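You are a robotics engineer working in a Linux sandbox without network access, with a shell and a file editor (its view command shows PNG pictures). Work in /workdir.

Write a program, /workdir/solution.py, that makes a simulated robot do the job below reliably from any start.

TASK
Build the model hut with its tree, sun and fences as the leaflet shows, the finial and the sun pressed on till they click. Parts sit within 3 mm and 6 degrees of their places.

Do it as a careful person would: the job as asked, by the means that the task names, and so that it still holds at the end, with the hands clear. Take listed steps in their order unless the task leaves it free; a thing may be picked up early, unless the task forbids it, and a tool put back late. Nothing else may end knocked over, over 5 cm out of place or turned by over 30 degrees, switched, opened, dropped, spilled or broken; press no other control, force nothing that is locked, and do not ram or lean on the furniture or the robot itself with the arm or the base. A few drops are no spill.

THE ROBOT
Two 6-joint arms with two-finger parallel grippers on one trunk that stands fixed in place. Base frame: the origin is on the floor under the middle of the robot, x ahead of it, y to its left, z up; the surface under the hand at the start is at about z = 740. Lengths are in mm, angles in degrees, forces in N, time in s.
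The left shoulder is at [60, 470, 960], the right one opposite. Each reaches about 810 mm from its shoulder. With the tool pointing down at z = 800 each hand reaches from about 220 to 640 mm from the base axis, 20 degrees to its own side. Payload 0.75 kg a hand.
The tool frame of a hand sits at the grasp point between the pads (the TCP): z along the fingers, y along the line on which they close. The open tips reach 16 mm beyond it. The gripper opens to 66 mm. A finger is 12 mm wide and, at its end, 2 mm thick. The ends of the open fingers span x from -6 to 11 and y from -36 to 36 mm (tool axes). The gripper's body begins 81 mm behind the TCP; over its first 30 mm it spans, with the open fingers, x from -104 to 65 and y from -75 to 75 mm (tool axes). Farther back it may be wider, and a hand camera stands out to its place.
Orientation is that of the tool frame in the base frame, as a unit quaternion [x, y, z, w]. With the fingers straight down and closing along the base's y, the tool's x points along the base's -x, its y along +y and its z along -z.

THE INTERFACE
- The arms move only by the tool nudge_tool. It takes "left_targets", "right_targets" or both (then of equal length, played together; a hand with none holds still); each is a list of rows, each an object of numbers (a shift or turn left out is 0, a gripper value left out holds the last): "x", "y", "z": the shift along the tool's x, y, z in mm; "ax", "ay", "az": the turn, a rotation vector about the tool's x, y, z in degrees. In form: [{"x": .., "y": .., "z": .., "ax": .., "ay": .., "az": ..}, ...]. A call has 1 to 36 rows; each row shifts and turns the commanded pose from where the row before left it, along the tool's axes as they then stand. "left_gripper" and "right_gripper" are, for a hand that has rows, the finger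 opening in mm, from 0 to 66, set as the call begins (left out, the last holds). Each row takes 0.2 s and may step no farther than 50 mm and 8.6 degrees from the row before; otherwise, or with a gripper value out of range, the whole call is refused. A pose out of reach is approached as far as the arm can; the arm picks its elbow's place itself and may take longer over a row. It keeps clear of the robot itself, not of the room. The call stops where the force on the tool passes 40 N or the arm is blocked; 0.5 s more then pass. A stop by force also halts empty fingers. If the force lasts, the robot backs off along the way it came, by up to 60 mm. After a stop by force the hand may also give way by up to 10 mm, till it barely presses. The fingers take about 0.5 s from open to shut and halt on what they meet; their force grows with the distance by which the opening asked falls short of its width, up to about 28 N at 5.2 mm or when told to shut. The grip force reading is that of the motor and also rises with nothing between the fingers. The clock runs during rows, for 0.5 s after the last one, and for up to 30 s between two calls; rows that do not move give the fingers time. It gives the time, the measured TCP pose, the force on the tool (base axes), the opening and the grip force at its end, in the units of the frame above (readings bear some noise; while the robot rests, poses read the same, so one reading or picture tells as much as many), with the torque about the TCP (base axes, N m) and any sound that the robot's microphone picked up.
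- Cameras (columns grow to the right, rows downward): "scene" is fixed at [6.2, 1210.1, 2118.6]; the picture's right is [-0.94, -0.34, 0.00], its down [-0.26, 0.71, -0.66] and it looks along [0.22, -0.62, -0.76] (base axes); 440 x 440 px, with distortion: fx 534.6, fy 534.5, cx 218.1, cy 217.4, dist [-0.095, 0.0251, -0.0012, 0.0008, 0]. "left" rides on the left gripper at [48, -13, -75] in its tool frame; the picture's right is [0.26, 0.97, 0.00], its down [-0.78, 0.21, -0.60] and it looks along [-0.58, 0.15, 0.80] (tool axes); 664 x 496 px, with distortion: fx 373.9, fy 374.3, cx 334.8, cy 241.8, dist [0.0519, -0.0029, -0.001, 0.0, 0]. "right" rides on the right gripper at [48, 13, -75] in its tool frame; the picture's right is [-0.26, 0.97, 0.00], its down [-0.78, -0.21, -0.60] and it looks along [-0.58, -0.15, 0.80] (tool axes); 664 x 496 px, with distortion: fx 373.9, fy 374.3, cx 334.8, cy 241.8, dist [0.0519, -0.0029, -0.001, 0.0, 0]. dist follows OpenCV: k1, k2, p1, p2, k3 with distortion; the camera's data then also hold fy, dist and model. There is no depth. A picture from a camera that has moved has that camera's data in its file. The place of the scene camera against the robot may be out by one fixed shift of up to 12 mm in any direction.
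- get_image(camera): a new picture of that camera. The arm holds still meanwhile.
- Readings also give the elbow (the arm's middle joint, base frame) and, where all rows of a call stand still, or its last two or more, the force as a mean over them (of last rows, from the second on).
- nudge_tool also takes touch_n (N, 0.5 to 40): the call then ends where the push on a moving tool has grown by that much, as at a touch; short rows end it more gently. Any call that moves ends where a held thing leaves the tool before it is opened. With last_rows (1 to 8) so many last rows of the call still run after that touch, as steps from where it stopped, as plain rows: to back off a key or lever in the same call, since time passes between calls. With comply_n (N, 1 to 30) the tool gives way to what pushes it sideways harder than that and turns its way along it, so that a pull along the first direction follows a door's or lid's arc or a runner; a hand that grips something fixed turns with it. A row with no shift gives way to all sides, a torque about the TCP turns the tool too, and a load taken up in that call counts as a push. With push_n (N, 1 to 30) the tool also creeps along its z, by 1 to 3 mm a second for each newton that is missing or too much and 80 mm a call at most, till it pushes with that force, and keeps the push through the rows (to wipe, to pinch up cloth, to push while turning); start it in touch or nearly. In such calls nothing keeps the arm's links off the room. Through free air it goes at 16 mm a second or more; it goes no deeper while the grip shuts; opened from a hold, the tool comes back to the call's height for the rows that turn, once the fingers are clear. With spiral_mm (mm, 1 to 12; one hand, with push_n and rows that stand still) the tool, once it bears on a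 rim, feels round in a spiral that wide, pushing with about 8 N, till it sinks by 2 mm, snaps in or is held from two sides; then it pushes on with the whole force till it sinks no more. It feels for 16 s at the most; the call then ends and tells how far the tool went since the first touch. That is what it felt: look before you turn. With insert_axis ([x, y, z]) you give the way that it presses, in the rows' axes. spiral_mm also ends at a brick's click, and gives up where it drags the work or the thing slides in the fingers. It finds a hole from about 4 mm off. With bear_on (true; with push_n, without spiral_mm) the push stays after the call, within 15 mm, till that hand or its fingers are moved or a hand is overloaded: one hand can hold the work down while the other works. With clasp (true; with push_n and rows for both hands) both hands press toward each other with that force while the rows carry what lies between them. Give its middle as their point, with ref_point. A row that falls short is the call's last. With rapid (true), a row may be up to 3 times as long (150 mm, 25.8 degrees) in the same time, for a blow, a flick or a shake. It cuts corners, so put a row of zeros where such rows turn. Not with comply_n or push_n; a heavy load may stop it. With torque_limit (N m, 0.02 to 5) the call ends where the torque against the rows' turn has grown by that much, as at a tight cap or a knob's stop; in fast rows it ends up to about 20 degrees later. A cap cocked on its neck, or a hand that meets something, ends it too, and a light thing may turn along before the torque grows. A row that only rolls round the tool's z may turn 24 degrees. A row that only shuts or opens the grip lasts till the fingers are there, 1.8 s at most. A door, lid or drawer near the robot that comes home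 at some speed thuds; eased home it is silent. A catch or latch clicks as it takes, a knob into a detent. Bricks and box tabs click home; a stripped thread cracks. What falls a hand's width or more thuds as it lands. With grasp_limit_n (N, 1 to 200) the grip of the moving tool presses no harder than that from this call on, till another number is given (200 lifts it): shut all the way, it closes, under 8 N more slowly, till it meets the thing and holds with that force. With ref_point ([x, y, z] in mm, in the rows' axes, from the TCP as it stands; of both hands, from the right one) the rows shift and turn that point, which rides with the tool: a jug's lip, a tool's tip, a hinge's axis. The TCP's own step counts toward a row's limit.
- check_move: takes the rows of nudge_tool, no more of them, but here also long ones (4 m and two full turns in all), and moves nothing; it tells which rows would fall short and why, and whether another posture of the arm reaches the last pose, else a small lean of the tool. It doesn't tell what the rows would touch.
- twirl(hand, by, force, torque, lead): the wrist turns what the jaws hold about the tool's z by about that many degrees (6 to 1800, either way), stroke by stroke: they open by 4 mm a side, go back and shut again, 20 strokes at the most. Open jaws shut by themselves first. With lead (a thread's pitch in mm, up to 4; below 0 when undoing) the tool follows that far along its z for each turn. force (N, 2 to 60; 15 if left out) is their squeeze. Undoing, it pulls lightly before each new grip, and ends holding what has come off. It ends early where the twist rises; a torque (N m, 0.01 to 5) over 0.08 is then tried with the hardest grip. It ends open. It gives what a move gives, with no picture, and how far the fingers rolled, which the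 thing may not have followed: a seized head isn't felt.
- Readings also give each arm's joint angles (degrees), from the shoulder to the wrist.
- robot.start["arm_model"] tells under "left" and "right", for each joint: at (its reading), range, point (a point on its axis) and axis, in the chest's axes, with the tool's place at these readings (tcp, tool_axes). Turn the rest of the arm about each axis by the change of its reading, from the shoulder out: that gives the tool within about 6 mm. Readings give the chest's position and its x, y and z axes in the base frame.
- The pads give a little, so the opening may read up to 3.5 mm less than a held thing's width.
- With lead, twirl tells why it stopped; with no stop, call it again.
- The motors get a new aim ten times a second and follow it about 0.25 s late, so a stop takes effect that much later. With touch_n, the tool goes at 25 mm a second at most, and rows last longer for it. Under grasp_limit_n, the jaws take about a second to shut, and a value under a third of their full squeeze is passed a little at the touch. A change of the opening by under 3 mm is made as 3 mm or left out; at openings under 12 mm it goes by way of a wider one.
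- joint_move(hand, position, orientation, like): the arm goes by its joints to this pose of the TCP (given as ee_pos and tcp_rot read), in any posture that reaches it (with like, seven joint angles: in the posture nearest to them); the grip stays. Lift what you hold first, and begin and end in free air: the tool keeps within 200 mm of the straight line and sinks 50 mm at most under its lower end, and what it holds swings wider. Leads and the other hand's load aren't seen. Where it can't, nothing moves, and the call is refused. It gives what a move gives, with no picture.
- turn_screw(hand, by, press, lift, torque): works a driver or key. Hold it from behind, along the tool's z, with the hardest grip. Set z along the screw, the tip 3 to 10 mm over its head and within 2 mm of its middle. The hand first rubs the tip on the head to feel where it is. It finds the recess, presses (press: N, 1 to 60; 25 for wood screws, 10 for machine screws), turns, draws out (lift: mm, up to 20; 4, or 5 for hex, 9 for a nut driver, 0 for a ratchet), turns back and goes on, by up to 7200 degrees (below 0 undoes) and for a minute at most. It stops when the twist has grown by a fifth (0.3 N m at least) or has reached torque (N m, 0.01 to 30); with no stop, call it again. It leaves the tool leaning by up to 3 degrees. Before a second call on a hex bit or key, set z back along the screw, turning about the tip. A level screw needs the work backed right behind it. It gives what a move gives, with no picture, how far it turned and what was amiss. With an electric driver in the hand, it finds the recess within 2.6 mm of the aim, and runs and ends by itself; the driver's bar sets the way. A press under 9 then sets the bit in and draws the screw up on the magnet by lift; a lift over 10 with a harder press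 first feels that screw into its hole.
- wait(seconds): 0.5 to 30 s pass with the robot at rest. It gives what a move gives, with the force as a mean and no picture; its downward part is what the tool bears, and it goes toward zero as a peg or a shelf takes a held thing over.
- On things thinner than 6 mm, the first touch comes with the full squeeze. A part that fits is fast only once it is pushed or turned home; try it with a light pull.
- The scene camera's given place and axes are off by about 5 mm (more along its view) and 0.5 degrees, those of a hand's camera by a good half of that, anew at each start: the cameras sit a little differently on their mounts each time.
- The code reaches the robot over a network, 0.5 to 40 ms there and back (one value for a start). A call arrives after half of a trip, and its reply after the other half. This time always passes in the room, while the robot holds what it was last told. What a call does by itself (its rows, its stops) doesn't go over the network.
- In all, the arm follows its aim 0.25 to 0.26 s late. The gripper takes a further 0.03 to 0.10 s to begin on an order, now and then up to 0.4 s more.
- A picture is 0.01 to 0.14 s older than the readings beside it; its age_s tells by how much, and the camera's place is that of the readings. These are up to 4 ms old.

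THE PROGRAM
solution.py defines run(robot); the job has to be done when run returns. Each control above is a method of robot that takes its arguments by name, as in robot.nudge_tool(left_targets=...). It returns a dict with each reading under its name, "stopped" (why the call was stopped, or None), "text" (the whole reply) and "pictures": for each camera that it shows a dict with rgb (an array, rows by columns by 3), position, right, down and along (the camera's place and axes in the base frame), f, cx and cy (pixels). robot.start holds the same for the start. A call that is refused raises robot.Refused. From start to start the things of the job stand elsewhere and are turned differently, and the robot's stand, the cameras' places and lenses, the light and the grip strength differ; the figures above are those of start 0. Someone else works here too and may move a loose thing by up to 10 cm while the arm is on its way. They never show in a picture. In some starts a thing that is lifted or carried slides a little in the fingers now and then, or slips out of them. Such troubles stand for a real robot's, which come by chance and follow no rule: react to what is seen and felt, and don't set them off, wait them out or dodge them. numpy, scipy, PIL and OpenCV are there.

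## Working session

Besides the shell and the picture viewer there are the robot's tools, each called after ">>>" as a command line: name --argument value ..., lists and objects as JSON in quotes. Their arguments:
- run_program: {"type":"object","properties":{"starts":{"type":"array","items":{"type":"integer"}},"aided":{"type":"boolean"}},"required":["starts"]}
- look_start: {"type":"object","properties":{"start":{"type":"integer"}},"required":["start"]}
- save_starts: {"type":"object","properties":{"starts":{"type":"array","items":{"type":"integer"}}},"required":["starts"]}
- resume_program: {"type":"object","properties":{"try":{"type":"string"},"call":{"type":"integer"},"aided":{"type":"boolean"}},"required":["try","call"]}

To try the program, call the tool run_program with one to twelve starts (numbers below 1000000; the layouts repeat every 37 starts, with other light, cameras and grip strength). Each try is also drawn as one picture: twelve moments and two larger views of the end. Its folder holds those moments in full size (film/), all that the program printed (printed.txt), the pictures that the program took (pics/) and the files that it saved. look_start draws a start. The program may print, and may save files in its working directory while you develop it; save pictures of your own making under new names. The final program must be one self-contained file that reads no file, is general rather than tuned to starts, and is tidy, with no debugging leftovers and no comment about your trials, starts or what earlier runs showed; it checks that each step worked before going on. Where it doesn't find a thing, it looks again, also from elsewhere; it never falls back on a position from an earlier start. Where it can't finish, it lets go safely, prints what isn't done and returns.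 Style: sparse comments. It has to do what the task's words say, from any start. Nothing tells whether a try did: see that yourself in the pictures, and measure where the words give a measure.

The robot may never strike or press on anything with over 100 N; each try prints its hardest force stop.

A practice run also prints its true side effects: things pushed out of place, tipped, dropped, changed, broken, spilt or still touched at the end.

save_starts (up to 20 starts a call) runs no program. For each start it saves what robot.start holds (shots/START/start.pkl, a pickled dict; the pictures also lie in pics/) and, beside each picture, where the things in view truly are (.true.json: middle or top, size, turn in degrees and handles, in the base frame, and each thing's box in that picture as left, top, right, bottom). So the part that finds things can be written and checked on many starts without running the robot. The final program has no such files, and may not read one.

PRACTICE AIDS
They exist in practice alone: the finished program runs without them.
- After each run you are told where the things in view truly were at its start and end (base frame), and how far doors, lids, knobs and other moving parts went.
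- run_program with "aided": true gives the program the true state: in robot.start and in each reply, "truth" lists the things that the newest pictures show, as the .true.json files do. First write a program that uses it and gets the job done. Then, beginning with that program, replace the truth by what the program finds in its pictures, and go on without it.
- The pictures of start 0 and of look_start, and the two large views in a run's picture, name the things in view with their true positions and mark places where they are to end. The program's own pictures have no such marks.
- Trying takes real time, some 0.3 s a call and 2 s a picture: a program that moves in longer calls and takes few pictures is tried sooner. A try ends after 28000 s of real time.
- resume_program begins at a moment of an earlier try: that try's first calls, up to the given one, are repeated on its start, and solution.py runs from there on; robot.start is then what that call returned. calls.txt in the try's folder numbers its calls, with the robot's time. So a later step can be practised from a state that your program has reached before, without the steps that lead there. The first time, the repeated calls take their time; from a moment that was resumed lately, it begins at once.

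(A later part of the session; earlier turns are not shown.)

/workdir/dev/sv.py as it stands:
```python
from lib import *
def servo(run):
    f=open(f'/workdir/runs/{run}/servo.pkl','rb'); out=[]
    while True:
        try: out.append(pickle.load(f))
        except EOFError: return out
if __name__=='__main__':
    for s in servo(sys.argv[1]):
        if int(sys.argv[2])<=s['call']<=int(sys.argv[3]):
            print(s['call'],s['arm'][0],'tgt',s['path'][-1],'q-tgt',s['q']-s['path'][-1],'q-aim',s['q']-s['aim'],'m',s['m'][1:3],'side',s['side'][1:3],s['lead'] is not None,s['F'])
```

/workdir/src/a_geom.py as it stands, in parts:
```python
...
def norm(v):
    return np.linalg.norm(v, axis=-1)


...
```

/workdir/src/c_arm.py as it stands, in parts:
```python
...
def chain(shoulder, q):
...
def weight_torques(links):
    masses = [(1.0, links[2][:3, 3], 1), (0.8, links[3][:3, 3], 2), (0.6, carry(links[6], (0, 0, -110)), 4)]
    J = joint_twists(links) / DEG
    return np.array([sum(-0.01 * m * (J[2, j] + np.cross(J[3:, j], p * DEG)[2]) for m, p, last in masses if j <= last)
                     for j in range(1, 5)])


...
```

>>> resume_program --try "043_start92" --call 425

```text
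start 92: the program ran to its end; ended at 743 s after 5 calls; force stops 0; side effects: none; picture: runs/044_start92/film.png
truly, at the start (base frame, mm): model lawn middle [448.0, 74.0, 753.0], turned -167.0 degrees; grooved corner post middle [339.0, 477.0, 789.0], turned -83.0 degrees; grooved corner post middle [345.0, 422.0, 789.0], turned -83.0 degrees; grooved corner post middle [352.0, 366.0, 789.0], turned -83.0 degrees; grooved corner post middle [358.0, 311.0, 789.0], turned -83.0 degrees; door wall middle [479.0, 464.0, 783.0], turned -83.0 degrees; window wall middle [492.0, 355.0, 783.0], turned -83.0 degrees; plain wall middle [554.0, 473.0, 783.0], turned -83.0 degrees; plain wall middle [566.0, 364.0, 783.0], turned -83.0 degrees; picket fence middle [408.0, 456.0, 770.0], turned -83.0 degrees; picket fence middle [420.0, 347.0, 770.0], turned -83.0 degrees; large roof tier middle [530.0, -184.0, 772.0], turned -97.0 degrees; medium roof tier middle [378.0, -158.0, 776.0], turned -97.0 degrees; small roof tier middle [328.0, -326.0, 775.0], turned -94.0 degrees; tree trunk middle [432.0, -320.0, 801.0], turned -97.0 degrees; large tree crown middle [491.0, -314.0, 769.0], turned -97.0 degrees
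truly, at the end (base frame, mm): model lawn middle [416.0, 146.0, 753.0], turned -168.0 degrees; grooved corner post middle [391.0, 165.0, 795.0], turned -78.0 degrees; grooved corner post middle [474.0, 184.0, 795.0], turned -168.0 degrees; grooved corner post middle [410.0, 83.0, 795.0], turned 13.0 degrees; grooved corner post middle [491.0, 100.0, 795.0], turned 103.0 degrees; door wall middle [432.0, 174.0, 801.0], turned 13.0 degrees; window wall middle [401.0, 124.0, 801.0], turned 103.0 degrees; plain wall middle [450.0, 91.0, 801.0], turned -168.0 degrees; picket fence middle [408.0, 456.0, 770.0], turned -83.0 degrees; picket fence middle [421.0, 347.0, 770.0], turned -83.0 degrees; large roof tier middle [463.0, 137.0, 857.0], turned -33.0 degrees; medium roof tier middle [460.0, 137.0, 882.0], turned -17.0 degrees; small roof tier middle [327.0, -326.0, 775.0], turned -94.0 degrees; tree trunk middle [431.0, -320.0, 801.0], turned -97.0 degrees; large tree crown middle [490.0, -315.0, 769.0], turned -97.0 degrees; small tree crown middle [557.0, -413.0, 753.0], turned -80.0 degrees
[ 60.75  49.88  51.15 -21.62  34.3   32.59] [433.5  125.63 916.69]
[ 60.76  49.83  51.24 -21.76  34.35  32.68] [433.51 125.23 916.61] t: 737.9
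left_ee_pos: [436.8, 234.0, 941.3]
left_tcp_rot: [0.392, 0.787, -0.474, 0.041]
left_force: [-4.9, 0.4, 1.2]
left_torque: [0.03, 0.02, -0.08]
left_finger_gap: 66.0
left_grasp_force: 0.0
left_joint angles: [10.4, 26.5, 0.0, 93.9, 56.0, 82.2, -62.8]
left_elbow: [244.2, 436.1, 1202.0]
right_ee_pos: [440.3, 123.7, 916.0]
right_tcp_rot: [-0.321, 0.856, 0.163, 0.37]
right_force: [1.8, 3.1, 0.8]
right_torque: [-0.03, 0.04, -0.04]
right_finger_gap: 38.9
right_grasp_force: 0.1
right_joint angles: [60.7, 49.9, 0.0, 51.1, -21.7, 34.5, 32.6]
right_elbow: [190.8, -235.8, 1108.0]
chest position: [-0.1, 0.0, 960.0]
chest axes: [[1.0, 0.0, 0.0], [0.0, 1.0, 0.0], [0.0, 0.0, 1.0]]
t: 742.7
left_ee_pos: [437.2, 233.8, 941.2]
left_tcp_rot: [0.393, 0.786, -0.475, 0.042]
left_force: [-3.5, 0.6, 1.7]
left_torque: [0.0, 0.04, -0.03]
left_finger_gap: 66.0
left_grasp_force: 0.1
left_joint angles: [10.4, 26.6, 0.0, 93.8, 56.1, 82.2, -62.8]
left_elbow: [244.2, 436.1, 1202.0]
right_ee_pos: [306.7, -465.1, 1064.5]
right_tcp_rot: [-0.007, 1.0, 0.023, 0.012]
right_force: [7.3, 1.1, 2.7]
right_torque: [-0.07, -0.24, -0.03]
right_finger_gap: 38.9
right_grasp_force: 0.1
right_joint angles: [-1.0, -22.1, 0.0, 111.4, 2.7, 89.4, -2.0]
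right_elbow: [2.2, -469.1, 1260.1]
right joints allow a turn about the tool's z of: [170.0, -170.0]
chest position: [-0.1, 0.0, 960.0]
chest axes: [[1.0, 0.0, 0.0], [0.0, 1.0, 0.0], [0.0, 0.0, 1.0]]
```

```bash
cd /workdir; ls runs/044_start92/pics runs/044_start92/film; python - <<'EOF'
import cv2,glob,numpy as np
fs=sorted(glob.glob('/workdir/runs/044_start92/pics/*left.png'))[-3:]
print(fs)
cv2.imwrite('/workdir/v/a.png',np.hstack([cv2.imread(f)[:,100:560] for f in fs]))
EOF
```

```text
runs/044_start92/film:
00_0s.png
01_29s.png
02_62s.png
03_98s.png
04_133s.png
05_172s.png
06_236s.png
07_296s.png
08_365s.png
09_452s.png
10_608s.png
11_743s.png

runs/044_start92/pics:
472_right.json
472_right.png
473_left.json
473_left.png
475_left.json
475_left.png
477_left.json
477_left.png
['/workdir/runs/044_start92/pics/473_left.png', '/workdir/runs/044_start92/pics/475_left.png', '/workdir/runs/044_start92/pics/477_left.png']
```

View /workdir/v/a.png

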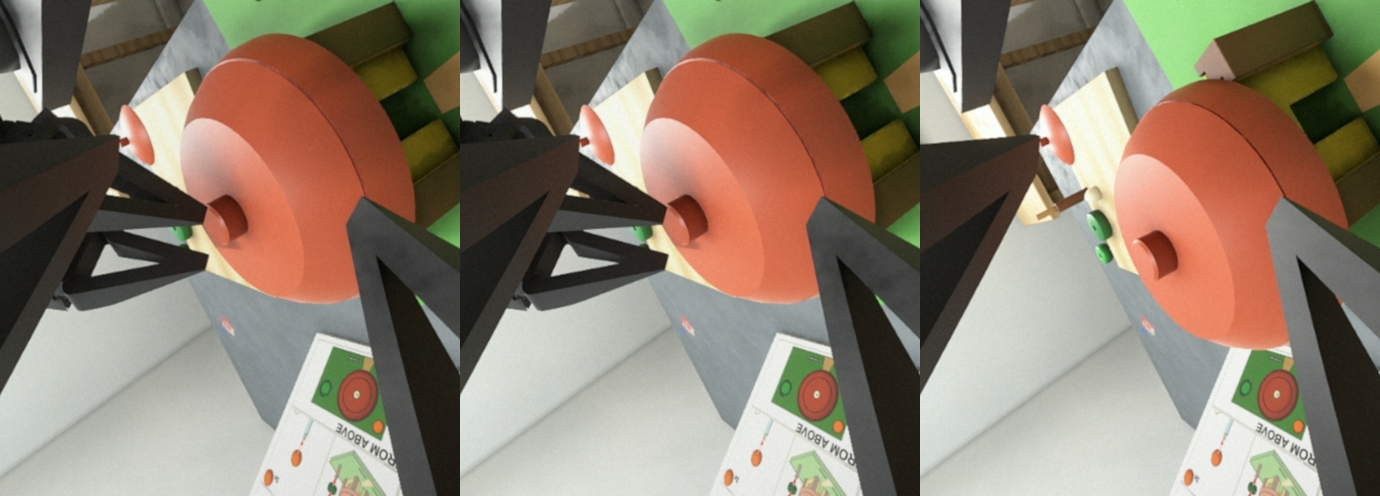

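```bash
cd /workdir/dev; cat > sv6.py <<'EOF'
from sv import *
rows=[]
for run in sorted(glob.glob('/workdir/runs/043_*')):
    S=servo(os.path.basename(run))
    for s in S:
        if s['lead'] is None and s['rest'] and s['done']:
            sh=np.array([60,470*(1 if s['arm']=='left' else -1),960.])
            L=weight_torques(chain(sh,s['q']))
            rows.append((*L,*(s['q']-s['aim']),*s['side'],norm(s['path'][-1]-s['q0']),s['arm']=='left',int(run.split('start')[1])))
R=np.array(rows); print(R.shape)
L=R[:,:4];D=R[:,4:10];SD=R[:,10:16];big=R[:,16]>15
for j in (1,2):
    print('joint',j,'load range',np.percentile(L[:,j-1],[2,25,50,75,98]))
    for sd in (-1,1):
        m=(SD[:,j]==sd)
        for name,mm in (('big',m&big),('small',m&~big)):
            A=np.c_[np.ones(mm.sum()),L[mm,j-1]]; x=np.linalg.lstsq(A,D[mm,j],rcond=None)[0]
            print('  side',sd,name,mm.sum(),x,'sd',D[mm,j].std().round(2),'->',(D[mm,j]-A@x).std().round(2))
for st in np.unique(R[:,18]):
    print(int(st),[ [round(np.median(D[(R[:,18]==st)&(R[:,17]==a)&(SD[:,j]==sd),j]),2) for j in (1,2) for sd in (-1,1)] for a in (1,0)])
EOF
python sv6.py; cat ../src/e_site.py | sed -n 1,75p; cat ../src/d_weigh.py
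```

```text
(3188, 19)
joint 1 load range [ 2.6   7.58  9.24 10.13 10.99]
  side -1 big 447 [0.69 0.21] sd 0.62 -> 0.2
  side -1 small 846 [0.78 0.21] sd 0.37 -> 0.22
  side 1 big 762 [-0.48  0.08] sd 0.25 -> 0.21
  side 1 small 848 [-0.42  0.07] sd 0.31 -> 0.29
joint 2 load range [2.55 3.61 4.02 4.2  4.47]
  side -1 big 591 [ 0.83 -0.04] sd 0.4 -> 0.4
  side -1 small 783 [0.44 0.08] sd 0.34 -> 0.34
  side 1 big 614 [ 0.02 -0.  ] sd 0.26 -> 0.26
  side 1 small 956 [-0.22  0.05] sd 0.32 -> 0.31
77 [[np.float64(2.6), np.float64(0.22), np.float64(0.65), np.float64(-0.01)], [np.float64(2.46), np.float64(0.23), np.float64(0.79), np.float64(0.11)]]
86 [[np.float64(2.57), np.float64(0.28), np.float64(0.64), np.float64(-0.02)], [np.float64(2.58), np.float64(0.22), np.float64(0.71), np.float64(-0.08)]]
87 [[np.float64(2.57), np.float64(0.2), np.float64(0.75), np.float64(-0.09)], [np.float64(2.58), np.float64(0.39), np.float64(0.65), np.float64(-0.02)]]
88 [[np.float64(2.51), np.float64(0.31), np.float64(0.71), np.float64(0.02)], [np.float64(2.63), np.float64(0.35), np.float64(0.67), np.float64(-0.07)]]
89 [[np.float64(2.66), np.float64(0.21), np.float64(0.67), np.float64(0.0)], [np.float64(2.6), np.float64(0.36), np.float64(0.69), np.float64(-0.04)]]
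90 [[np.float64(2.73), np.float64(0.26), np.float64(0.82), np.float64(-0.04)], [np.float64(2.55), np.float64(0.35), np.float64(0.7), np.float64(0.0)]]
91 [[np.float64(2.36), np.float64(0.25), np.float64(0.75), np.float64(0.01)], [np.float64(2.52), np.float64(0.25), np.float64(0.7), np.float64(-0.05)]]
92 [[np.float64(2.53), np.float64(0.18), np.float64(0.66), np.float64(-0.05)], [np.float64(2.42), np.float64(0.32), np.float64(0.72), np.float64(-0.1)]]


# ---------------------------------------------------------------- where to build

def wrist_places(k):
    """Where the wrist can be, in the lawn's frame, while a part goes into seat k, and what each of these grasps costs."""
    seat, rows = SEATS[k], []
    built = [(s.kind.shape, inv(s.T)) for s in SEATS[:k + 1]]
    for grasp in grasps(seat.kind):
        hand = hand_balls(min(66, grasp.width + 8))
        for spin in seat.kind.spins if grasp.cost < 3 else ():
            T = seat.T @ spin @ grasp.tool
            balls = moved(T, hand)
            if balls[:, 2].min() > 3 and all(shape.distance(moved(back, balls), 2) > 1.2 for shape, back in built):
                rows.append((*carry(raised(T, seat.depth + 20), (0, 0, -HAND_LENGTH)), grasp.cost))
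    return np.array(rows)


def site_costs(world, sites):
    """How awkward the building is with the lawn at each x, y and yaw."""
    total = np.zeros(len(sites))
    c, s = np.cos(sites[:, 2:] * DEG), np.sin(sites[:, 2:] * DEG)
    for k, seat in enumerate(SEATS):
        x, y, z, grasp_cost = wrist_places(k).T
        tray = next(entry[1] for entry in PACKING if entry[0] is seat.kind)
        passing = {POST: 4, FENCE: 2.5, TRUNK: 2.5, POLE: 5}.get(seat.kind, 12 if seat.kind.turns else 1.2)
        costs = []
        for arm in world.arms:
            reach = np.sqrt((sites[:, :1] + c * x - s * y - arm.shoulder[0]) ** 2
                            + (sites[:, 1:2] + s * x + c * y - arm.shoulder[1]) ** 2
                            + (world.lawn.T[2, 3] + z - arm.shoulder[2]) ** 2)
            cost = grasp_cost + np.square(np.maximum(0, reach - 540) / 35) + 15 * (reach > STRETCH - 6)
            costs.append(cost.min(1) + passing * (arm.side != tray))
        total += np.min(costs, 0)
    return total


def slide_poses(start, goal):
    way = untwist(inv(start) @ goal)
    n = int(max(norm(way[:3]) / 12, norm(way[3:]) / 4)) + 1
    return [blend(start, goal, k / n) for k in range(n + 1)]


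def slide_length(start, goal):
    return norm(untwist(inv(start) @ goal) * (1, 1, 0, 0, 0, 2))


def choose_site(world):
    """The pose to slide the lawn to."""
    start = world.lawn.pose()
    shifts = np.mgrid[-200:21:10, -140:141:10, -45:46:7.5].reshape(3, -1).T
    sites = shifts + (*start[:2, 3], heading(start[:3, 0]))
    front = min(carry(tray.pose(), tray.shape.points)[:, 0].min() for tray in world.trays.values())
    front = min(front - 40, carry(start, LAWN.shape.points)[:, 0].min() - 1)
    kept = sites[:, 0] - np.abs(150 * np.cos(sites[:, 2] * DEG)) - np.abs(100 * np.sin(sites[:, 2] * DEG)) > front
    shifts, sites = shifts[kept], sites[kept]
    costs = site_costs(world, sites) + norm(shifts[:, :2]) / 100 + np.abs(shifts[:, 2]) / 15 + shifts.any(1)
    corners = rect(300, 200)
    rim = np.vstack([np.linspace(a, b, 20) for a, b in zip(corners, np.roll(corners, 1, 0))])
    rim = level(np.vstack([level(rim, z) for z in (-20, -10, 0)]), 0)
    obstacles = Obstacles(world, world.arms[0], [world.lawn], floor=0, alone=True)
    need = min(14, obstacles.gap(moved(start, rim)) - 1)
    for k in np.argsort(costs):
        goal = frame((*sites[k, :2], start[2, 3]), rz(sites[k, 2]))
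        if all(obstacles.gap(moved(T, rim)) > need for T in slide_poses(goal, start)):
            return goal
    return start


def lawn_grip(world, goal):
    """The arm, its pose in the lawn's frame with a finger in each of two sockets, and how far it can slide the lawn."""
    poses, options = slide_poses(world.lawn.pose(), goal), []
    for arm in world.arms:
        obstacles = Obstacles(world, arm, [world.lawn], alone=True)
        for rib, spin, lean in itertools.product(range(0, 360, 90), (90, -90), range(-24, 25, 8)):
# ---------------------------------------------------------------- finding loose parts

POCKET = np.array([0.3, 0.3, 0.15, 0.4, 0.4, 1.0])
LOOSE = np.array([2.5, 2.5, 0.2, 0.3, 0.3, 0])
SETTLED = np.array([0.3, 0.3, 0.3, 0.5, 0.5, 1.0])
LOOK_ALIKES = [{'red', 'brown', 'orange', 'yellow'}, {'cream', 'white'}, {'leaf'}, {'blue'}]


def paint(image, polygons, value, grow=0):
    for polygon in polygons:
        points = np.round(np.clip(polygon, -4000, 4000) * 8).astype(np.int32)
        cv2.fillConvexPoly(image, points, value, shift=3)
        if grow:
            cv2.polylines(image, [points], True, value, grow, shift=3)
    return image


def unexplained(world, picture, part):
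    """Where a picture has the part's colour with nothing known to account for it, and where it can tell at all."""
    colour = part.shape.colour
    alike = next(group for group in LOOK_ALIKES if colour in group)
    found, clear = picture.mask(colour).copy(), np.ones_like(picture.mask(colour))
    for shape, T in [(b.shape, b.pose()) for b in world.known() if b.sure and b is not part] + [world.leaflet]:
        if shape.colour in alike or shape is LEAFLET:
            paint(clear, picture.outlines(shape, T), 0, 5)
    for shape, T in picture.fingers():
        paint(clear, picture.outlines(shape, picture.pose() @ T), 0, 3)
    found = cv2.morphologyEx(found & clear, cv2.MORPH_OPEN, np.ones((3, 3), np.uint8))
    return found, clear & (found | (1 - cv2.erode(picture.mask('black'), np.ones((9, 9), np.uint8))))


def ground_height(world, points):
    return np.max([np.where((np.abs(carry(inv(b.pose()), points)[..., :2]) < b.shape.points.max(0)[:2]).all(-1), b.pose()[2, 3], TABLE)
                   for b in world.boards], 0)


def standing(world, part, place, R=None):
    return frame((*place[:2], ground_height(world, place) - part.shape.points[:, 2].min()), R)


def likely_places(world, pictures, part):
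    """Points where the pictures agree on a patch of the part's colour and size."""
    size = np.sort(np.ptp(part.shape.points, axis=0))
    grid = np.mgrid[200:760:4, -780:780:4]
    masks, places = [unexplained(world, p, part) for p in pictures], []
    inner, outer = (max(1, int(w / 8)) * 2 + 1 for w in (0.6 * size[1], 1.3 * size[2] + 16))
    for z in TABLE + size[0] / 2 + np.array([0, 12, 24]):
        P, votes, seen = level(grid.reshape(2, -1).T, z), 0, 0.7
        for picture, (found, clear) in zip(pictures, masks):
            uv = picture.project(P).round().astype(int)
            u, v = np.clip(uv, 0, picture.size - 1).T
            inside = picture.inside(uv, 0)
            votes, seen = votes + found[v, u] * inside, seen + clear[v, u] * inside
        share = (votes / seen).reshape(grid.shape[1:]).astype(np.float32) ** 2
        score = cv2.blur(share, (inner, inner)) - cv2.blur(share, (outer, outer))
        peaks = np.argwhere((score == cv2.dilate(score, np.ones((9, 9)))) & (score > 0.04))
        places += [(score[i, j], np.r_[grid[:, i, j], z]) for i, j in peaks]
    chosen = []
    for score, place in sorted(places, key=lambda p: -p[0]):
        if all(norm(place - other) > 20 + size[2] / 2 for _, other in chosen):
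            chosen.append((score, place))

    def standing_there(place):
        T = standing(world, part, place)
        return np.sort([world.attempt(picture, part, T, LOOSE)[0] for picture in pictures])[-3:].mean()

    return [place for _, place in sorted(chosen[:12], key=lambda c: -c[0] - (part.kind is FINIAL and standing_there(c[1])))[:3]]


def attitudes(kind):
    if kind.turns:
        faces = [np.eye(3), rx(180)] + [rx(90) @ rz(a) for a in (0, 90, 180, 270)]
        return [rz(yaw) @ R for R in faces for yaw in range(0, 360, 12)]
    k = np.arange(260)
    z = 1 - (1 if kind is LARGE_CROWN else 2) * k / 259
    return [swing(UP, axis) for axis in np.c_[np.sqrt(1 - z * z)[:, None] * np.c_[np.cos(2.4 * k), np.sin(2.4 * k)], z]]


class Patch:
    """A small window of a picture round the patch of colour that is nearest to a place."""
    SIZE = 100

    def __init__(self, world, picture, part, place):
        self.picture, self.shape, self.camera = picture, part.shape, picture.pose()
        found, clear = unexplained(world, picture, part)
        if part.sure:
            found = paint(found, picture.outlines(part.shape, part.pose()), 1) & clear
        self.range = carry(inv(self.camera), place)[2]
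        self.zoom = self.SIZE / (2 * (1.7 * part.shape.radius + 14) * picture.focal[0] / self.range)
        self.origin = picture.project(place[None])[0] - self.SIZE / 2 / self.zoom
        M = np.c_[np.eye(2), -self.origin] * self.zoom
        found, self.clear = (cv2.warpAffine(m, M, (self.SIZE,) * 2) for m in (found, clear))
        _, labels, stats, centres = cv2.connectedComponentsWithStats(found)
        weight = stats[:, 4] * np.exp(-np.square(norm(centres - self.SIZE / 2) / (0.25 * self.SIZE)))
        weight[0] = 0
        self.mask = ((weight > 0.3 * weight.max())[labels]).astype(np.uint8)
        self.centre = np.argwhere(self.mask).mean(0)[::-1] if self.mask.sum() > 20 else None
        contours, _ = cv2.findContours(self.mask, cv2.RETR_EXTERNAL, cv2.CHAIN_APPROX_NONE)
        self.filled = cv2.drawContours(self.mask.copy(), contours, -1, 1, -1)
        bright = cv2.warpAffine(picture.smooth.max(2), M, (self.SIZE,) * 2) * cv2.erode(self.filled, np.ones((3, 3)))
        around = cv2.morphologyEx(bright, cv2.MORPH_CLOSE, cv2.getStructuringElement(cv2.MORPH_ELLIPSE, (21, 21)))
        dark = cv2.GaussianBlur((1 - (bright + 5) / (around + 5)) * (bright > 0), (0, 0), 1.3)
        _, darkness, _, self.spot = cv2.minMaxLoc(dark)
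        self.spotted = np.clip((darkness - 0.15) / 0.15, 0, 1)

    def hole_conflict(self, T):
        """From 0 to 1: a dark spot that is not the hole under a part at T, or that hole in view with no dark spot."""
        facing = T[:3, 2] @ unit(T[:3, 3] - self.camera[:3, 3])
        uv = np.clip((self.picture.project(T[None, :3, 3])[0] - self.origin) * self.zoom, 0, self.SIZE - 1)
        miss = min(1, norm(uv - self.spot) / 14) if facing > 0 else 1
        return self.spotted * miss + (1 - self.spotted) * np.clip(3 * facing - 1, 0, 1) * self.clear[int(uv[1]), int(uv[0])]

    def compare(self, T):
        """The overlap with the shape at T, and two rows of the equations for the shift that centres it."""
        outlines = [(P - self.origin) * self.zoom for P in self.picture.outlines(self.shape, T)]
        drawn = paint(np.zeros_like(self.mask), outlines, 1) & self.clear
        moments = cv2.moments(drawn, True)
        if not moments['m00']:
            return 0, np.zeros((2, 4))
        overlap = (drawn & self.filled).sum() / (drawn | self.filled).sum()
        miss = (self.centre - np.array([moments['m10'], moments['m01']]) / moments['m00']) / self.zoom
        P = carry(inv(self.camera), carry(T, self.shape.middle))
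        rows = np.c_[np.eye(2), -P[:2] / P[2]] @ self.camera[:3, :3].T
        return overlap, np.c_[rows, miss * P[2] / self.picture.focal]


def identify(world, pictures, part, place):
    """Finds the pose of a part near a place from close pictures; tells whether it did."""
    patches = [patch for patch in (Patch(world, p, part, place) for p in pictures) if patch.centre is not None]
    guesses, fits, kind = [], [], part.kind

    def likeness(T):
        buried = carry(T, part.shape.points)[:, 2].min() < TABLE - 8
        return np.mean([patch.compare(T)[0] - 0.6 * kind.hollow * patch.hole_conflict(T) for patch in patches] or [0]) - buried

    def rated(T, sigma, board=None, bonus=0.0):
        saved = world.save()
        world.put(part, T, sigma, board, T if bonus else T @ frame(part.shape.middle))
        for picture in pictures:
            world.align(picture, [part])
        support = [marks.support(p, part.shape.colour) for p in pictures for _, marks, _ in world.sightings(p, [part])]
        support, state, fitted = np.mean(support) if len(support) > 1 else 0, world.save(), part.pose()
        world.restore(saved)
        return support + likeness(fitted) + bonus * min(1, 2.5 - abs(fitted - T)[2, 3]), support, state, fitted

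    if part.T is not None and norm(part.middle() - place) < 15:
        fits.append(rated(part.pose(), 2 * SETTLED, part.parent))
    middle = place
    for R in attitudes(kind) if len(patches) > 1 else ():
        T = frame(middle - R @ part.shape.middle, R)
        for _ in range(2 if guesses else 4):
            rows = np.vstack([patch.compare(T)[1] for patch in patches])
            T[:3, 3] += np.linalg.solve(rows[:, :3].T @ rows[:, :3] + 0.01 * np.eye(3), rows[:, :3].T @ rows[:, 3])
        middle = middle if guesses else carry(T, part.shape.middle)
        guesses.append((likeness(T), T))
    guesses.sort(key=lambda g: -g[0])
    fits += [rated(T, (3, 3, 3, 7, 7, 7 * bool(kind.turns))) for score, T in guesses[:12 if kind.turns else 4] if score > 0.35]
    if not kind.turns and all(fit[1] < 0.75 for fit in fits):
        fits += [rated(standing(world, part, place + (x, y, 0)), 0.3 * LOOSE) for x in range(-6, 7, 3) for y in range(-6, 7, 3)]
    if not fits:
        return False
    T = max(fits, key=lambda fit: fit[0])[3]
    middle = carry(T, part.shape.middle)
    upright = standing(world, part, middle, swing(T[:3, 2], UP) @ T[:3, :3])
    fits.append(rated(upright, LOOSE + (0, 0, 1, 0, 0, 5 * bool(kind.turns)), None, 0.08))
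    fits += [rated(T, 2 * POCKET, board, 0.16) for T, board in world.homes(part)
             if norm(carry(T, part.shape.middle) - middle) < max(25, part.shape.radius)]
    _, support, state, _ = max(fits, key=lambda fit: fit[0])
    if support >= kind.seen:
        world.restore(state)
    return support >= kind.seen
```

```bash
cd /workdir; sed -n '/^class World/,$p' src/d_vision.py; sed -n 75,200p src/e_site.py; sed -n '/^class Seat/,$p' src/b_parts.py
```

```text
class World:
    """A Kalman filter over the errors of both arms and the poses of all things, fed with edges from pictures."""

    def __init__(self, robot):
        n = len(ARM_SIGMA)
        self.arms = [Arm(side, robot, slice(k * n, (k + 1) * n)) for k, side in enumerate(('left', 'right'))]
        self.arms[0].other, self.arms[1].other = self.arms[1], self.arms[0]
        kinds = [LAWN, TRAY, TRAY] + [entry[0] for entry in PACKING]
        self.bodies = [Body(kind, slice(2 * n + 6 * k, 2 * n + 6 * k + 6)) for k, kind in enumerate(kinds)]
        self.lawn, self.parts = self.bodies[0], self.bodies[3:]
        self.trays = {'left': self.bodies[1], 'right': self.bodies[2]}
        self.size = 2 * n + 6 * len(kinds)
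        self.cov = np.diag(np.r_[ARM_SIGMA, ARM_SIGMA, np.zeros(6 * len(kinds))] ** 2)
        self.boards, self.leaflet, self.filled = self.bodies[:3], None, {}

    def known(self):
        return [b for b in self.bodies if b.T is not None]

    def loose(self):
        return [part for part in self.parts if part not in self.filled.values()]

    def carriers(self, seat):
        return [self.filled.get(SEATS[k]) for k in seat.on]

    def stack(self, seat):
        """The filled seats that lie one over another at a seat's place, from the bottom up."""
        return [other for other in SEATS if other in self.filled and norm((other.T - seat.T)[:2, 3]) < 1]

    def neighbours(self, seat):
        return [part for other, part in self.filled.items() if other is not seat and norm((other.T - seat.T)[:2, 3]) < 95]

    def seat_pose(self, seat):
        """Where a seat is, going by the tops of the parts that carry it."""
        lawn = self.lawn.pose()
        if not seat.on:
            return lawn @ seat.T
        planned, found = [], []
        for k, carrier in zip(seat.on, self.carriers(seat)):
            top = (0, 0, carrier.shape.points[:, 2].max())
            planned.append(carry(SEATS[k].T, top))
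            found.append(carry(inv(lawn) @ carrier.pose(), top))
        shift = np.mean(found, 0) - np.mean(planned, 0)
        yaw = wrap(heading(found[1] - found[0]) - heading(planned[1] - planned[0])) if len(seat.on) == 2 else 0
        return lawn @ frame(shift) @ seat.T @ turn(rz(yaw))

    def homes(self, part):
        """The free pockets and seats that could hold a part, each with the board that it belongs to."""
        homes = [(self.trays[tray].pose() @ frame(at, rz(yaw)), self.trays[tray])
                 for kind, tray, at, yaw in PACKING if kind is part.kind and at[2]]
        homes += [(self.seat_pose(seat), self.lawn) for seat in SEATS if seat.kind is part.kind and all(self.carriers(seat))]
        twins = [b for b in self.parts if b.sure and b is not part and b.kind is part.kind]
        return [(T, board) for T, board in homes if not any(b.misfit(T) < 2 for b in twins)]

    def put(self, body, T, sigma, parent=None, axes=None):
        """Sets a body's pose afresh; sigma is about its own axes, or about those of the frame axes."""
        body.parent, body.T = parent, T if parent is None else inv(parent.pose()) @ T
        self.cov[body.at, :] = self.cov[:, body.at] = 0
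        self.loosen(body, sigma, axes)

    def loosen(self, body, sigma, axes=None, along=()):
        """Allows for an unknown shift of a body, which takes the bodies in along with it."""
        A, axes = np.zeros((self.size, 6)), body.pose() if axes is None else axes
        for b in (body, *along):
            A[b.at] = adjoint(inv(b.pose()) @ axes) * sigma
        self.cov += A @ A.T

    def respin(self, body, spin):
        """Turns a body's axes by a spin that leaves its looks the same."""
        body.T = body.T @ spin
        A = np.eye(self.size)
        A[body.at, body.at] = adjoint(inv(spin))
        self.cov = A @ self.cov @ A.T

    def spread(self, body, other=None):
        """Standard deviations of a body's pose in its own axes, against another body or arm."""
        J = body.jacobian(self.size) - (0 if other is None else other.jacobian(self.size))
        J = adjoint(inv(body.pose())) @ J
        return np.sqrt(np.maximum(np.diag(J @ self.cov @ J.T), 0))

    def save(self):
        return [a.par.copy() for a in self.arms], [(b.parent, b.T) for b in self.bodies], self.cov.copy()

    def restore(self, saved, shift=None):
        for arm, par in zip(self.arms, saved[0]):
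            arm.par = par + (0 if shift is None else shift[arm.at])
        for body, (parent, T) in zip(self.bodies, saved[1]):
            body.parent, body.T = parent, T if shift is None or T is None else T @ twist(shift[body.at])
        self.cov = saved[2].copy()

    def fade(self, arm, errors, keep):
        """Keeps only a share of what is known about some of an arm's errors."""
        at = slice(arm.at.start + errors.start, arm.at.start + errors.stop)
        self.cov[at, :] *= keep
        self.cov[:, at] *= keep
        self.cov[at, at] += np.diag((1 - keep ** 2) * ARM_SIGMA[errors] ** 2)
        arm.par[errors] *= keep

    def drift(self, arm, q):
        self.fade(arm, DRIFT, math.exp(-norm(q - arm.seen_from) / 30))
        arm.seen_from = q

    def screens(self, picture, bodies):
        back = inv(picture.pose())
        shapes = [(b.shape, b.pose()) for b in self.known() if b.sure or b in self.boards or b in bodies]
        return [(shape, back @ T) for shape, T in shapes + picture.arm.other.shapes()] + picture.fingers()

    def marks(self, picture, body, screens):
        T = inv(picture.pose()) @ body.pose()
        direction = unit(carry(T, body.shape.middle))
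        half = math.asin(min(1, body.shape.radius / norm(carry(T, body.shape.middle)))) / DEG
        near = []
        for shape, S in screens:
            middle = carry(S, shape.middle)
            if norm(middle) < shape.radius or angle(middle, direction) < half + math.asin(shape.radius / norm(middle)) / DEG:
                near.append((shape, S))
        sunk = -body.T[2, 3] if body.parent in self.boards else 0
        return Marks(picture, body.shape, T, near if body.at else [], sunk + 3 if sunk > 5 else -np.inf)

    def sightings(self, picture, bodies):
        arm = picture.arm
        camera = arm.jacobian(self.size, picture.q)
        camera[:, arm.at.start + MOUNT.start:arm.at.start + MOUNT.stop] = adjoint(picture.pose())
        screens = self.screens(picture, bodies)
        found = [(body, self.marks(picture, body, screens)) for body in bodies]
        found = [(body, marks) for body, marks in found if marks.count >= 10]
        if found:
            single_out([marks for _, marks in found])
        return [(body, marks, adjoint(inv(body.pose())) @ (body.jacobian(self.size) - camera)) for body, marks in found]

    def align(self, picture, bodies):
        saved, shift, gain = self.save(), np.zeros(self.size), np.eye(self.size)
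        doubt = {}
        for body, marks, J in self.sightings(picture, bodies):
            doubt[body] = 3 * np.percentile(np.sqrt(np.abs((marks.rows @ (J @ self.cov @ J.T) * marks.rows).sum(1))), 80)
        widest = max(doubt.values(), default=0)
        for limit in (70, 20, 13, 9, 6, 4, 3, 2, 2):
            if not doubt or (widest < 9 if limit == 70 else limit > max(4, widest / 2)):
                continue
            terms = []
            for body, marks, J in self.sightings(picture, doubt):
                reach = max(2, min(limit, math.ceil(doubt[body])))
                if reach <= 4:
                    offset = np.where(marks.alone, picture.sharp_edges(marks, reach), np.nan)
                elif limit == 70:
                    offset, reach = picture.colour_shift(marks, body.shape.colour, reach), max(5, reach / 2)
                else:
                    offset = picture.colour_edges(marks, body.shape.colour, reach)
                found = np.isfinite(offset)
                terms.append((marks.rows[found], offset[found] + marks.rows[found] @ (J @ shift), J, reach, marks.blur[found]))
            for scale in (1, 0.5, 0.25, 0.25):
                H, g = np.zeros((self.size, self.size)), np.zeros(self.size)
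                for rows, offset, J, reach, blur in terms:
                    miss = (offset - rows @ (J @ shift)) / np.hypot(scale * reach, blur)
                    weight = 1 / (1 + miss ** 2) / (max(0.6, reach / 2.5) ** 2 + 4 * blur ** 2)
                    h = rows.T @ (rows * weight[:, None])
                    soften = np.linalg.inv(np.eye(6) + h @ MODEL_ERROR)
                    H += J.T @ soften @ h @ J
                    g += J.T @ soften @ rows.T @ (weight * offset)
                gain = np.eye(self.size) + saved[2] @ H
                shift = np.linalg.solve(gain, saved[2] @ g)
            self.restore(saved, shift)
        cov = np.linalg.solve(gain, saved[2])
        self.cov = (cov + cov.T) / 2
        return {body: marks.support(picture, body.shape.colour, body.parent is self.lawn and body.kind in BLENDING)
                for body, marks, _ in self.sightings(picture, doubt)}

    def update(self, picture, bodies):
        """Fits the bodies to the picture, leaving out those that it does not bear out; gives each one's support."""
        self.drift(picture.arm, picture.q)
        self.drift(picture.arm.other, picture.arm.other.q)
        saved, bodies, support = self.save(), [b for b in bodies if b.T is not None], {}
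        while bodies:
            result = self.align(picture, bodies)
            support.update(result)
            good = [b for b in result if result[b] >= b.kind.seen]
            if len(good) == len(result):
                break
            self.restore(saved)
            bodies = good
        return support

    def see_fingers(self, picture):
        arm = picture.arm
        now, arm.q = arm.q, picture.q
        fingers = [Body(Kind('finger', FINGERS[side], 1), None, arm, frame((0, side * picture.gap / 2, 0))) for side in (-1, 1)]
        saved = self.save()
        good = min(self.align(picture, fingers).values(), default=0) > 0.85
        if not good:
            self.restore(saved)
        arm.q = now
        return good

    def attempt(self, picture, body, T, sigma):
        """Tries a guess at a body's pose against a picture; gives the support and the state that goes with it."""
        saved = self.save()
        self.put(body, T, sigma)
        support = self.align(picture, [body]).get(body, 0)
        result = self.save()
        self.restore(saved)
        return support, result

    def plan_view(self, pictures, z, colours):
        """Votes of the pictures over a 4 mm grid at height z: the sum of the weights of the colours seen there."""
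        grid = np.mgrid[150:800:4, -800:800:4]
        P, votes, count = level(grid.reshape(2, -1).T, z), 0, 1e-3
        for picture in pictures:
            uv = picture.project(P).round().astype(int)
            inside = picture.inside(uv, 0)
            u, v = uv[inside].T
            vote, seen = np.zeros((2, len(P)))
            seen[inside] = 1 - picture.mask('black')[v, u]
            vote[inside] = sum(weight * picture.mask(colour)[v, u].astype(float) for colour, weight in colours.items()) - 1
            votes, count = votes + vote * seen, count + seen
        return (votes / count).reshape(grid.shape[1:]).astype(np.float32), grid

    def best_place(self, pictures, box, z, colours, yaws, side, open_behind=False):
        """Where the box holds the most votes and has the fewest round it."""
        votes, grid = self.plan_view(pictures, z, colours)
        patch = np.mgrid[-248:249:4, -248:249:4].transpose(1, 2, 0)
        best = (-np.inf,)
        for yaw in yaws:
            local = patch @ rz(yaw)[:2, :2]
            outside = np.maximum(box[:2] - local, local - box[2:]).max(2)
            border = (outside < 24) & ((local[..., 0] < box[2]) | (not open_behind))
            template = np.where(outside < 0, 1, np.where(border, -1, 0)).astype(np.float32)
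            score = cv2.filter2D(votes, -1, template, borderType=cv2.BORDER_CONSTANT) - 1e4 * (grid[1] * side < 0)
            at = np.unravel_index(score.argmax(), score.shape)
            best = max(best, (score[at], grid[0][at], grid[1][at], yaw))
        return frame((best[1], best[2], z), rz(best[3]))

    def find_board(self, board, pictures):
        if board is self.lawn:
            search = TABLE + 26, {'lawn': 2}, range(0, 180, 5), 0
        else:
            colours = {'wood': 2, 'yellow': 1.2, 'red': 1.2, 'leaf': 1.2, 'brown': 0.6}
            search = TABLE + 18, colours, range(-30, 31, 3), pictures[0].arm.sign
        half = board.shape.points.max(0)[:2]
        place = self.best_place(pictures, np.r_[-half, half], *search)
        guesses = [place, place @ turn(rz(180))] if board is self.lawn else [place]
        doubt = 8 + 3 * self.spread(Body(board.kind, None, pictures[0].arm, EYE))[3:].max()
        results = [self.attempt(picture, board, T, FLAT * (doubt, doubt, 0, 0, 0, 4)) for T in guesses for picture in pictures
                   if picture.inside(picture.project(T[None, :3, 3]), 20).all() and (board.T is None or T[:3, 0] @ board.T[:3, 0] > 0)]
        support, state = max(results, key=lambda r: r[0], default=(0, None))
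        if support >= board.kind.seen:
            self.restore(state)

    def find_leaflet(self, pictures):
        front_strip = np.array([0, -216, 24, 216])
        self.leaflet = LEAFLET, self.best_place(pictures, front_strip, TABLE, {'white': 2}, range(-20, 21, 2), 0, True)
        for rib, spin, lean in itertools.product(range(0, 360, 90), (90, -90), range(-24, 25, 8)):
            tool = frame((*HUT, -3), rz(rib)) @ frame((0, 42, 0), rz(spin) @ ry(-lean) @ DOWN) @ frame((-2.7, 0, 4 - FINGER_TIP))
            strains = []
            for T in [raised(poses[0], 40)] + poses:
                strains.append(strain(arm, T @ tool))
                if strains[-1] > 4 or obstacles.gap(moved(T @ tool, hand_balls(66))) < 8:
                    strains.pop()
                    break
            if len(strains) > min(3, len(poses)):
                cost = max(strains) + (lean / 16) ** 2 + 10 * (len(poses) + 1 - len(strains)) / len(poses)
                options.append((cost, arm, tool, poses[len(strains) - 2]))
    return min(options, key=lambda o: o[0])[1:] if options else None


# ---------------------------------------------------------------- passing parts on

def resting_poses(world, part, arms):
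    """Upright poses on level places with room for a part, within easy reach of these arms."""
    kind, cloud = part.kind, part.shape.cloud[:, :3]
    front = min(carry(tray.pose(), tray.shape.points)[:, 0].min() for tray in world.trays.values())
    grid = np.mgrid[front + 10:600:10, -480:481:10].reshape(2, -1).T
    cost = np.max([np.abs(norm(grid - arm.shoulder[:2]) - 420) for arm in arms], 0)
    bottom = cloud[:, 2].min()
    foot = cloud[(cloud[:, 2] < bottom + 0.1) & (norm(cloud[:, :2]) < (40 if kind.turns else 28))]
    rims = LAWN.shape.edges[LAWN.shape.edges[:, 12] == RIM]
    narrow = kind.turns or norm(foot[:, :2]).max() < 15
    holes = [carry(world.lawn.pose(), np.vstack(np.linspace(rims[:, :3], rims[:, 3:6], 6)))] if narrow else []
    holes += [carry(world.trays[tray].pose() @ frame(at, rz(yaw)), other.shape.cloud[other.shape.cloud[:, 2] < 1, :3])
              for other, tray, at, yaw in PACKING if at[2] or other is LARGE_ROOF]
    holes = cKDTree(np.vstack(holes)[:, :2])
    foot, body = (np.vstack([P + step for step in level(circle(r, n=8), 0)])
                  for P, r in ((foot, 16 if kind is SUN else 7), (part.shape.points, 14)))
    obstacles = Obstacles(world, arms[0], [part, *world.boards], floor=0, alone=True)
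    yaws = range(0, 180, 45) if kind.turns == 2 else (0, 45) if kind.turns else (0,)
    poses = []
    for place, yaw in itertools.product(grid[np.argsort(cost)], yaws):
        T = frame((*place, 0), rz(yaw))
        if any(norm(untwist(inv(T) @ other) * (1, 1, 0, 0, 0, 1)) < 35 for other in poses):
            continue
        ground = ground_height(world, carry(T, foot)).min()
        T = raised(T, ground - bottom)
        if (ground_height(world, carry(T, body)).max() == ground and holes.query(carry(T, foot)[:, :2])[0].min() > 5
                and obstacles.gap(moved(T, part.shape.cloud)) > 16):
            poses.append(T)
            if len(poses) == 16 + 6 * len(yaws):
                break
    return poses


def cradle_poses(world, part):
    """Poses of a round part laid on its side in the mouth of an empty pocket."""
    height, _, width = part.kind.holds[0]
    others = Obstacles(world, world.arms[0], [part, *world.boards], floor=0, alone=True)
    poses = []
    for kind, tray, at, _ in PACKING:
        mouth = world.trays[tray].pose() @ frame((*at[:2], math.sqrt(width ** 2 / 4 - 100)))
        ball = np.array([[*mouth[:3, 3], width / 2]])
        if kind in (POST, TRUNK) and others.gap(ball) > 8 and norm(mouth[:3, 3] - part.middle()) > 30:
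            step = 90 if kind is POST and part.kind is not SUN else 45
            poses += [mouth @ turn(rz(yaw) @ ry(92)) @ frame((0, 0, -height)) for yaw in range(0, 360, step)]
    return poses


def plan_leg(world, part, goal, depth, rested=0):
    """The next move of a part: to the goal itself, or to a rest from which it gets there better."""
    start = part.pose()
    tilt = angle(start[:3, 2], UP)
    best = None if part.kind is SUN and tilt > 5 else plan_move(world, part, start, goal, depth)
    least = best.cost if best else np.inf
    detour = 2.5 + 3 * rested + 10 * (part.shape.colour == 'yellow')
    if least < detour + 3:
        return best
    ends = [plan_move(world, part, T, T, depth) for T in (goal, start)]
    if ends[0] is None:
        return None
    routes = [(rest, goal, depth) for rest in resting_poses(world, part, [end.arm for end in ends if end])]
    if tilt > 45 and part.kind in (SUN, SMALL_CROWN):
        cradles = [(rest, frame(rest[:3, 3]), 0) for rest in cradle_poses(world, part)]
        routes = cradles if tilt > 125 else routes + cradles
    for k, (rest, end, depth) in enumerate(routes):
        if k >= 3 and least < detour + 4 + k / 2:
            break
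        first = plan_move(world, part, start, rest)
        second = first and first.cost + detour < least and plan_move(world, part, rest, end, depth)
        if second and max(first.cost, second.cost) + detour < least:
            best, least = first, max(first.cost, second.cost) + detour
    return best
class Seat:
    """A part's place on the lawn. depth: how far it slides in; on: the seats that carry it;
    half and tilt: the half size of the face that goes first, and how to tip it along x and y so that one corner leads."""

    def __init__(self, kind, at, z, yaw, depth, half, tilt, on=()):
        self.kind, self.T, self.depth, self.on = kind, frame((*at, z), rz(yaw)), depth, on
        self.half, self.tilt = np.broadcast_to(half, 2), np.broadcast_to(tilt, 2)
        self.over_peg = len(on) == 1
        self.clicks = kind in (FINIAL, SUN)


# In the order of the leaflet's steps.
SEATS = ([Seat(POST, HUT + at, -12, yaw, 12, 10, 7)
          for at, yaw in (((-42, 42), 0), ((42, 42), -90), ((-42, -42), 90), ((42, -42), 180))]
         + [Seat(kind, HUT + at, 0, yaw, 70, (36.4, 3), (3.5, 0), on) for kind, at, yaw, on in (
             (PLAIN_WALL, (0, 42), 0, (0, 1)), (PLAIN_WALL, (-42, 0), 90, (0, 2)),
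             (DOOR_WALL, (0, -42), 0, (2, 3)), (WINDOW_WALL, (42, 0), 90, (1, 3)))]
         + [Seat(LARGE_ROOF, HUT, 70, 0, 6.8, 38.5, 0, (4, 5, 6, 7)),
            Seat(MEDIUM_ROOF, HUT, 90.5, 0, 16, 18.4, 0, (8,)),
            Seat(SMALL_ROOF, HUT, 113.3, 0, 14.3, 11.7, 0, (9,)),
            Seat(FINIAL, HUT, 132.5, 0, 15.7, 6.2, 0, (10,)),
            Seat(POLE, POLE_AT, -12, 0, 12, 6, 10), Seat(TRUNK, TREE_AT, -12, 0, 12, 9, 9),
            Seat(LARGE_CROWN, TREE_AT, 62.2, 0, 36.8, 5, 0, (13,)), Seat(SMALL_CROWN, TREE_AT, 84.2, 0, 14.8, 5, 0, (13,)),
            Seat(SUN, POLE_AT, 127, 0, 12, 3.5, 0, (12,))]
         + [Seat(FENCE, (HUT[0] + x, -80), -10, 0, 10, (31, 3), (5, 12)) for x in (56, -56)])
```

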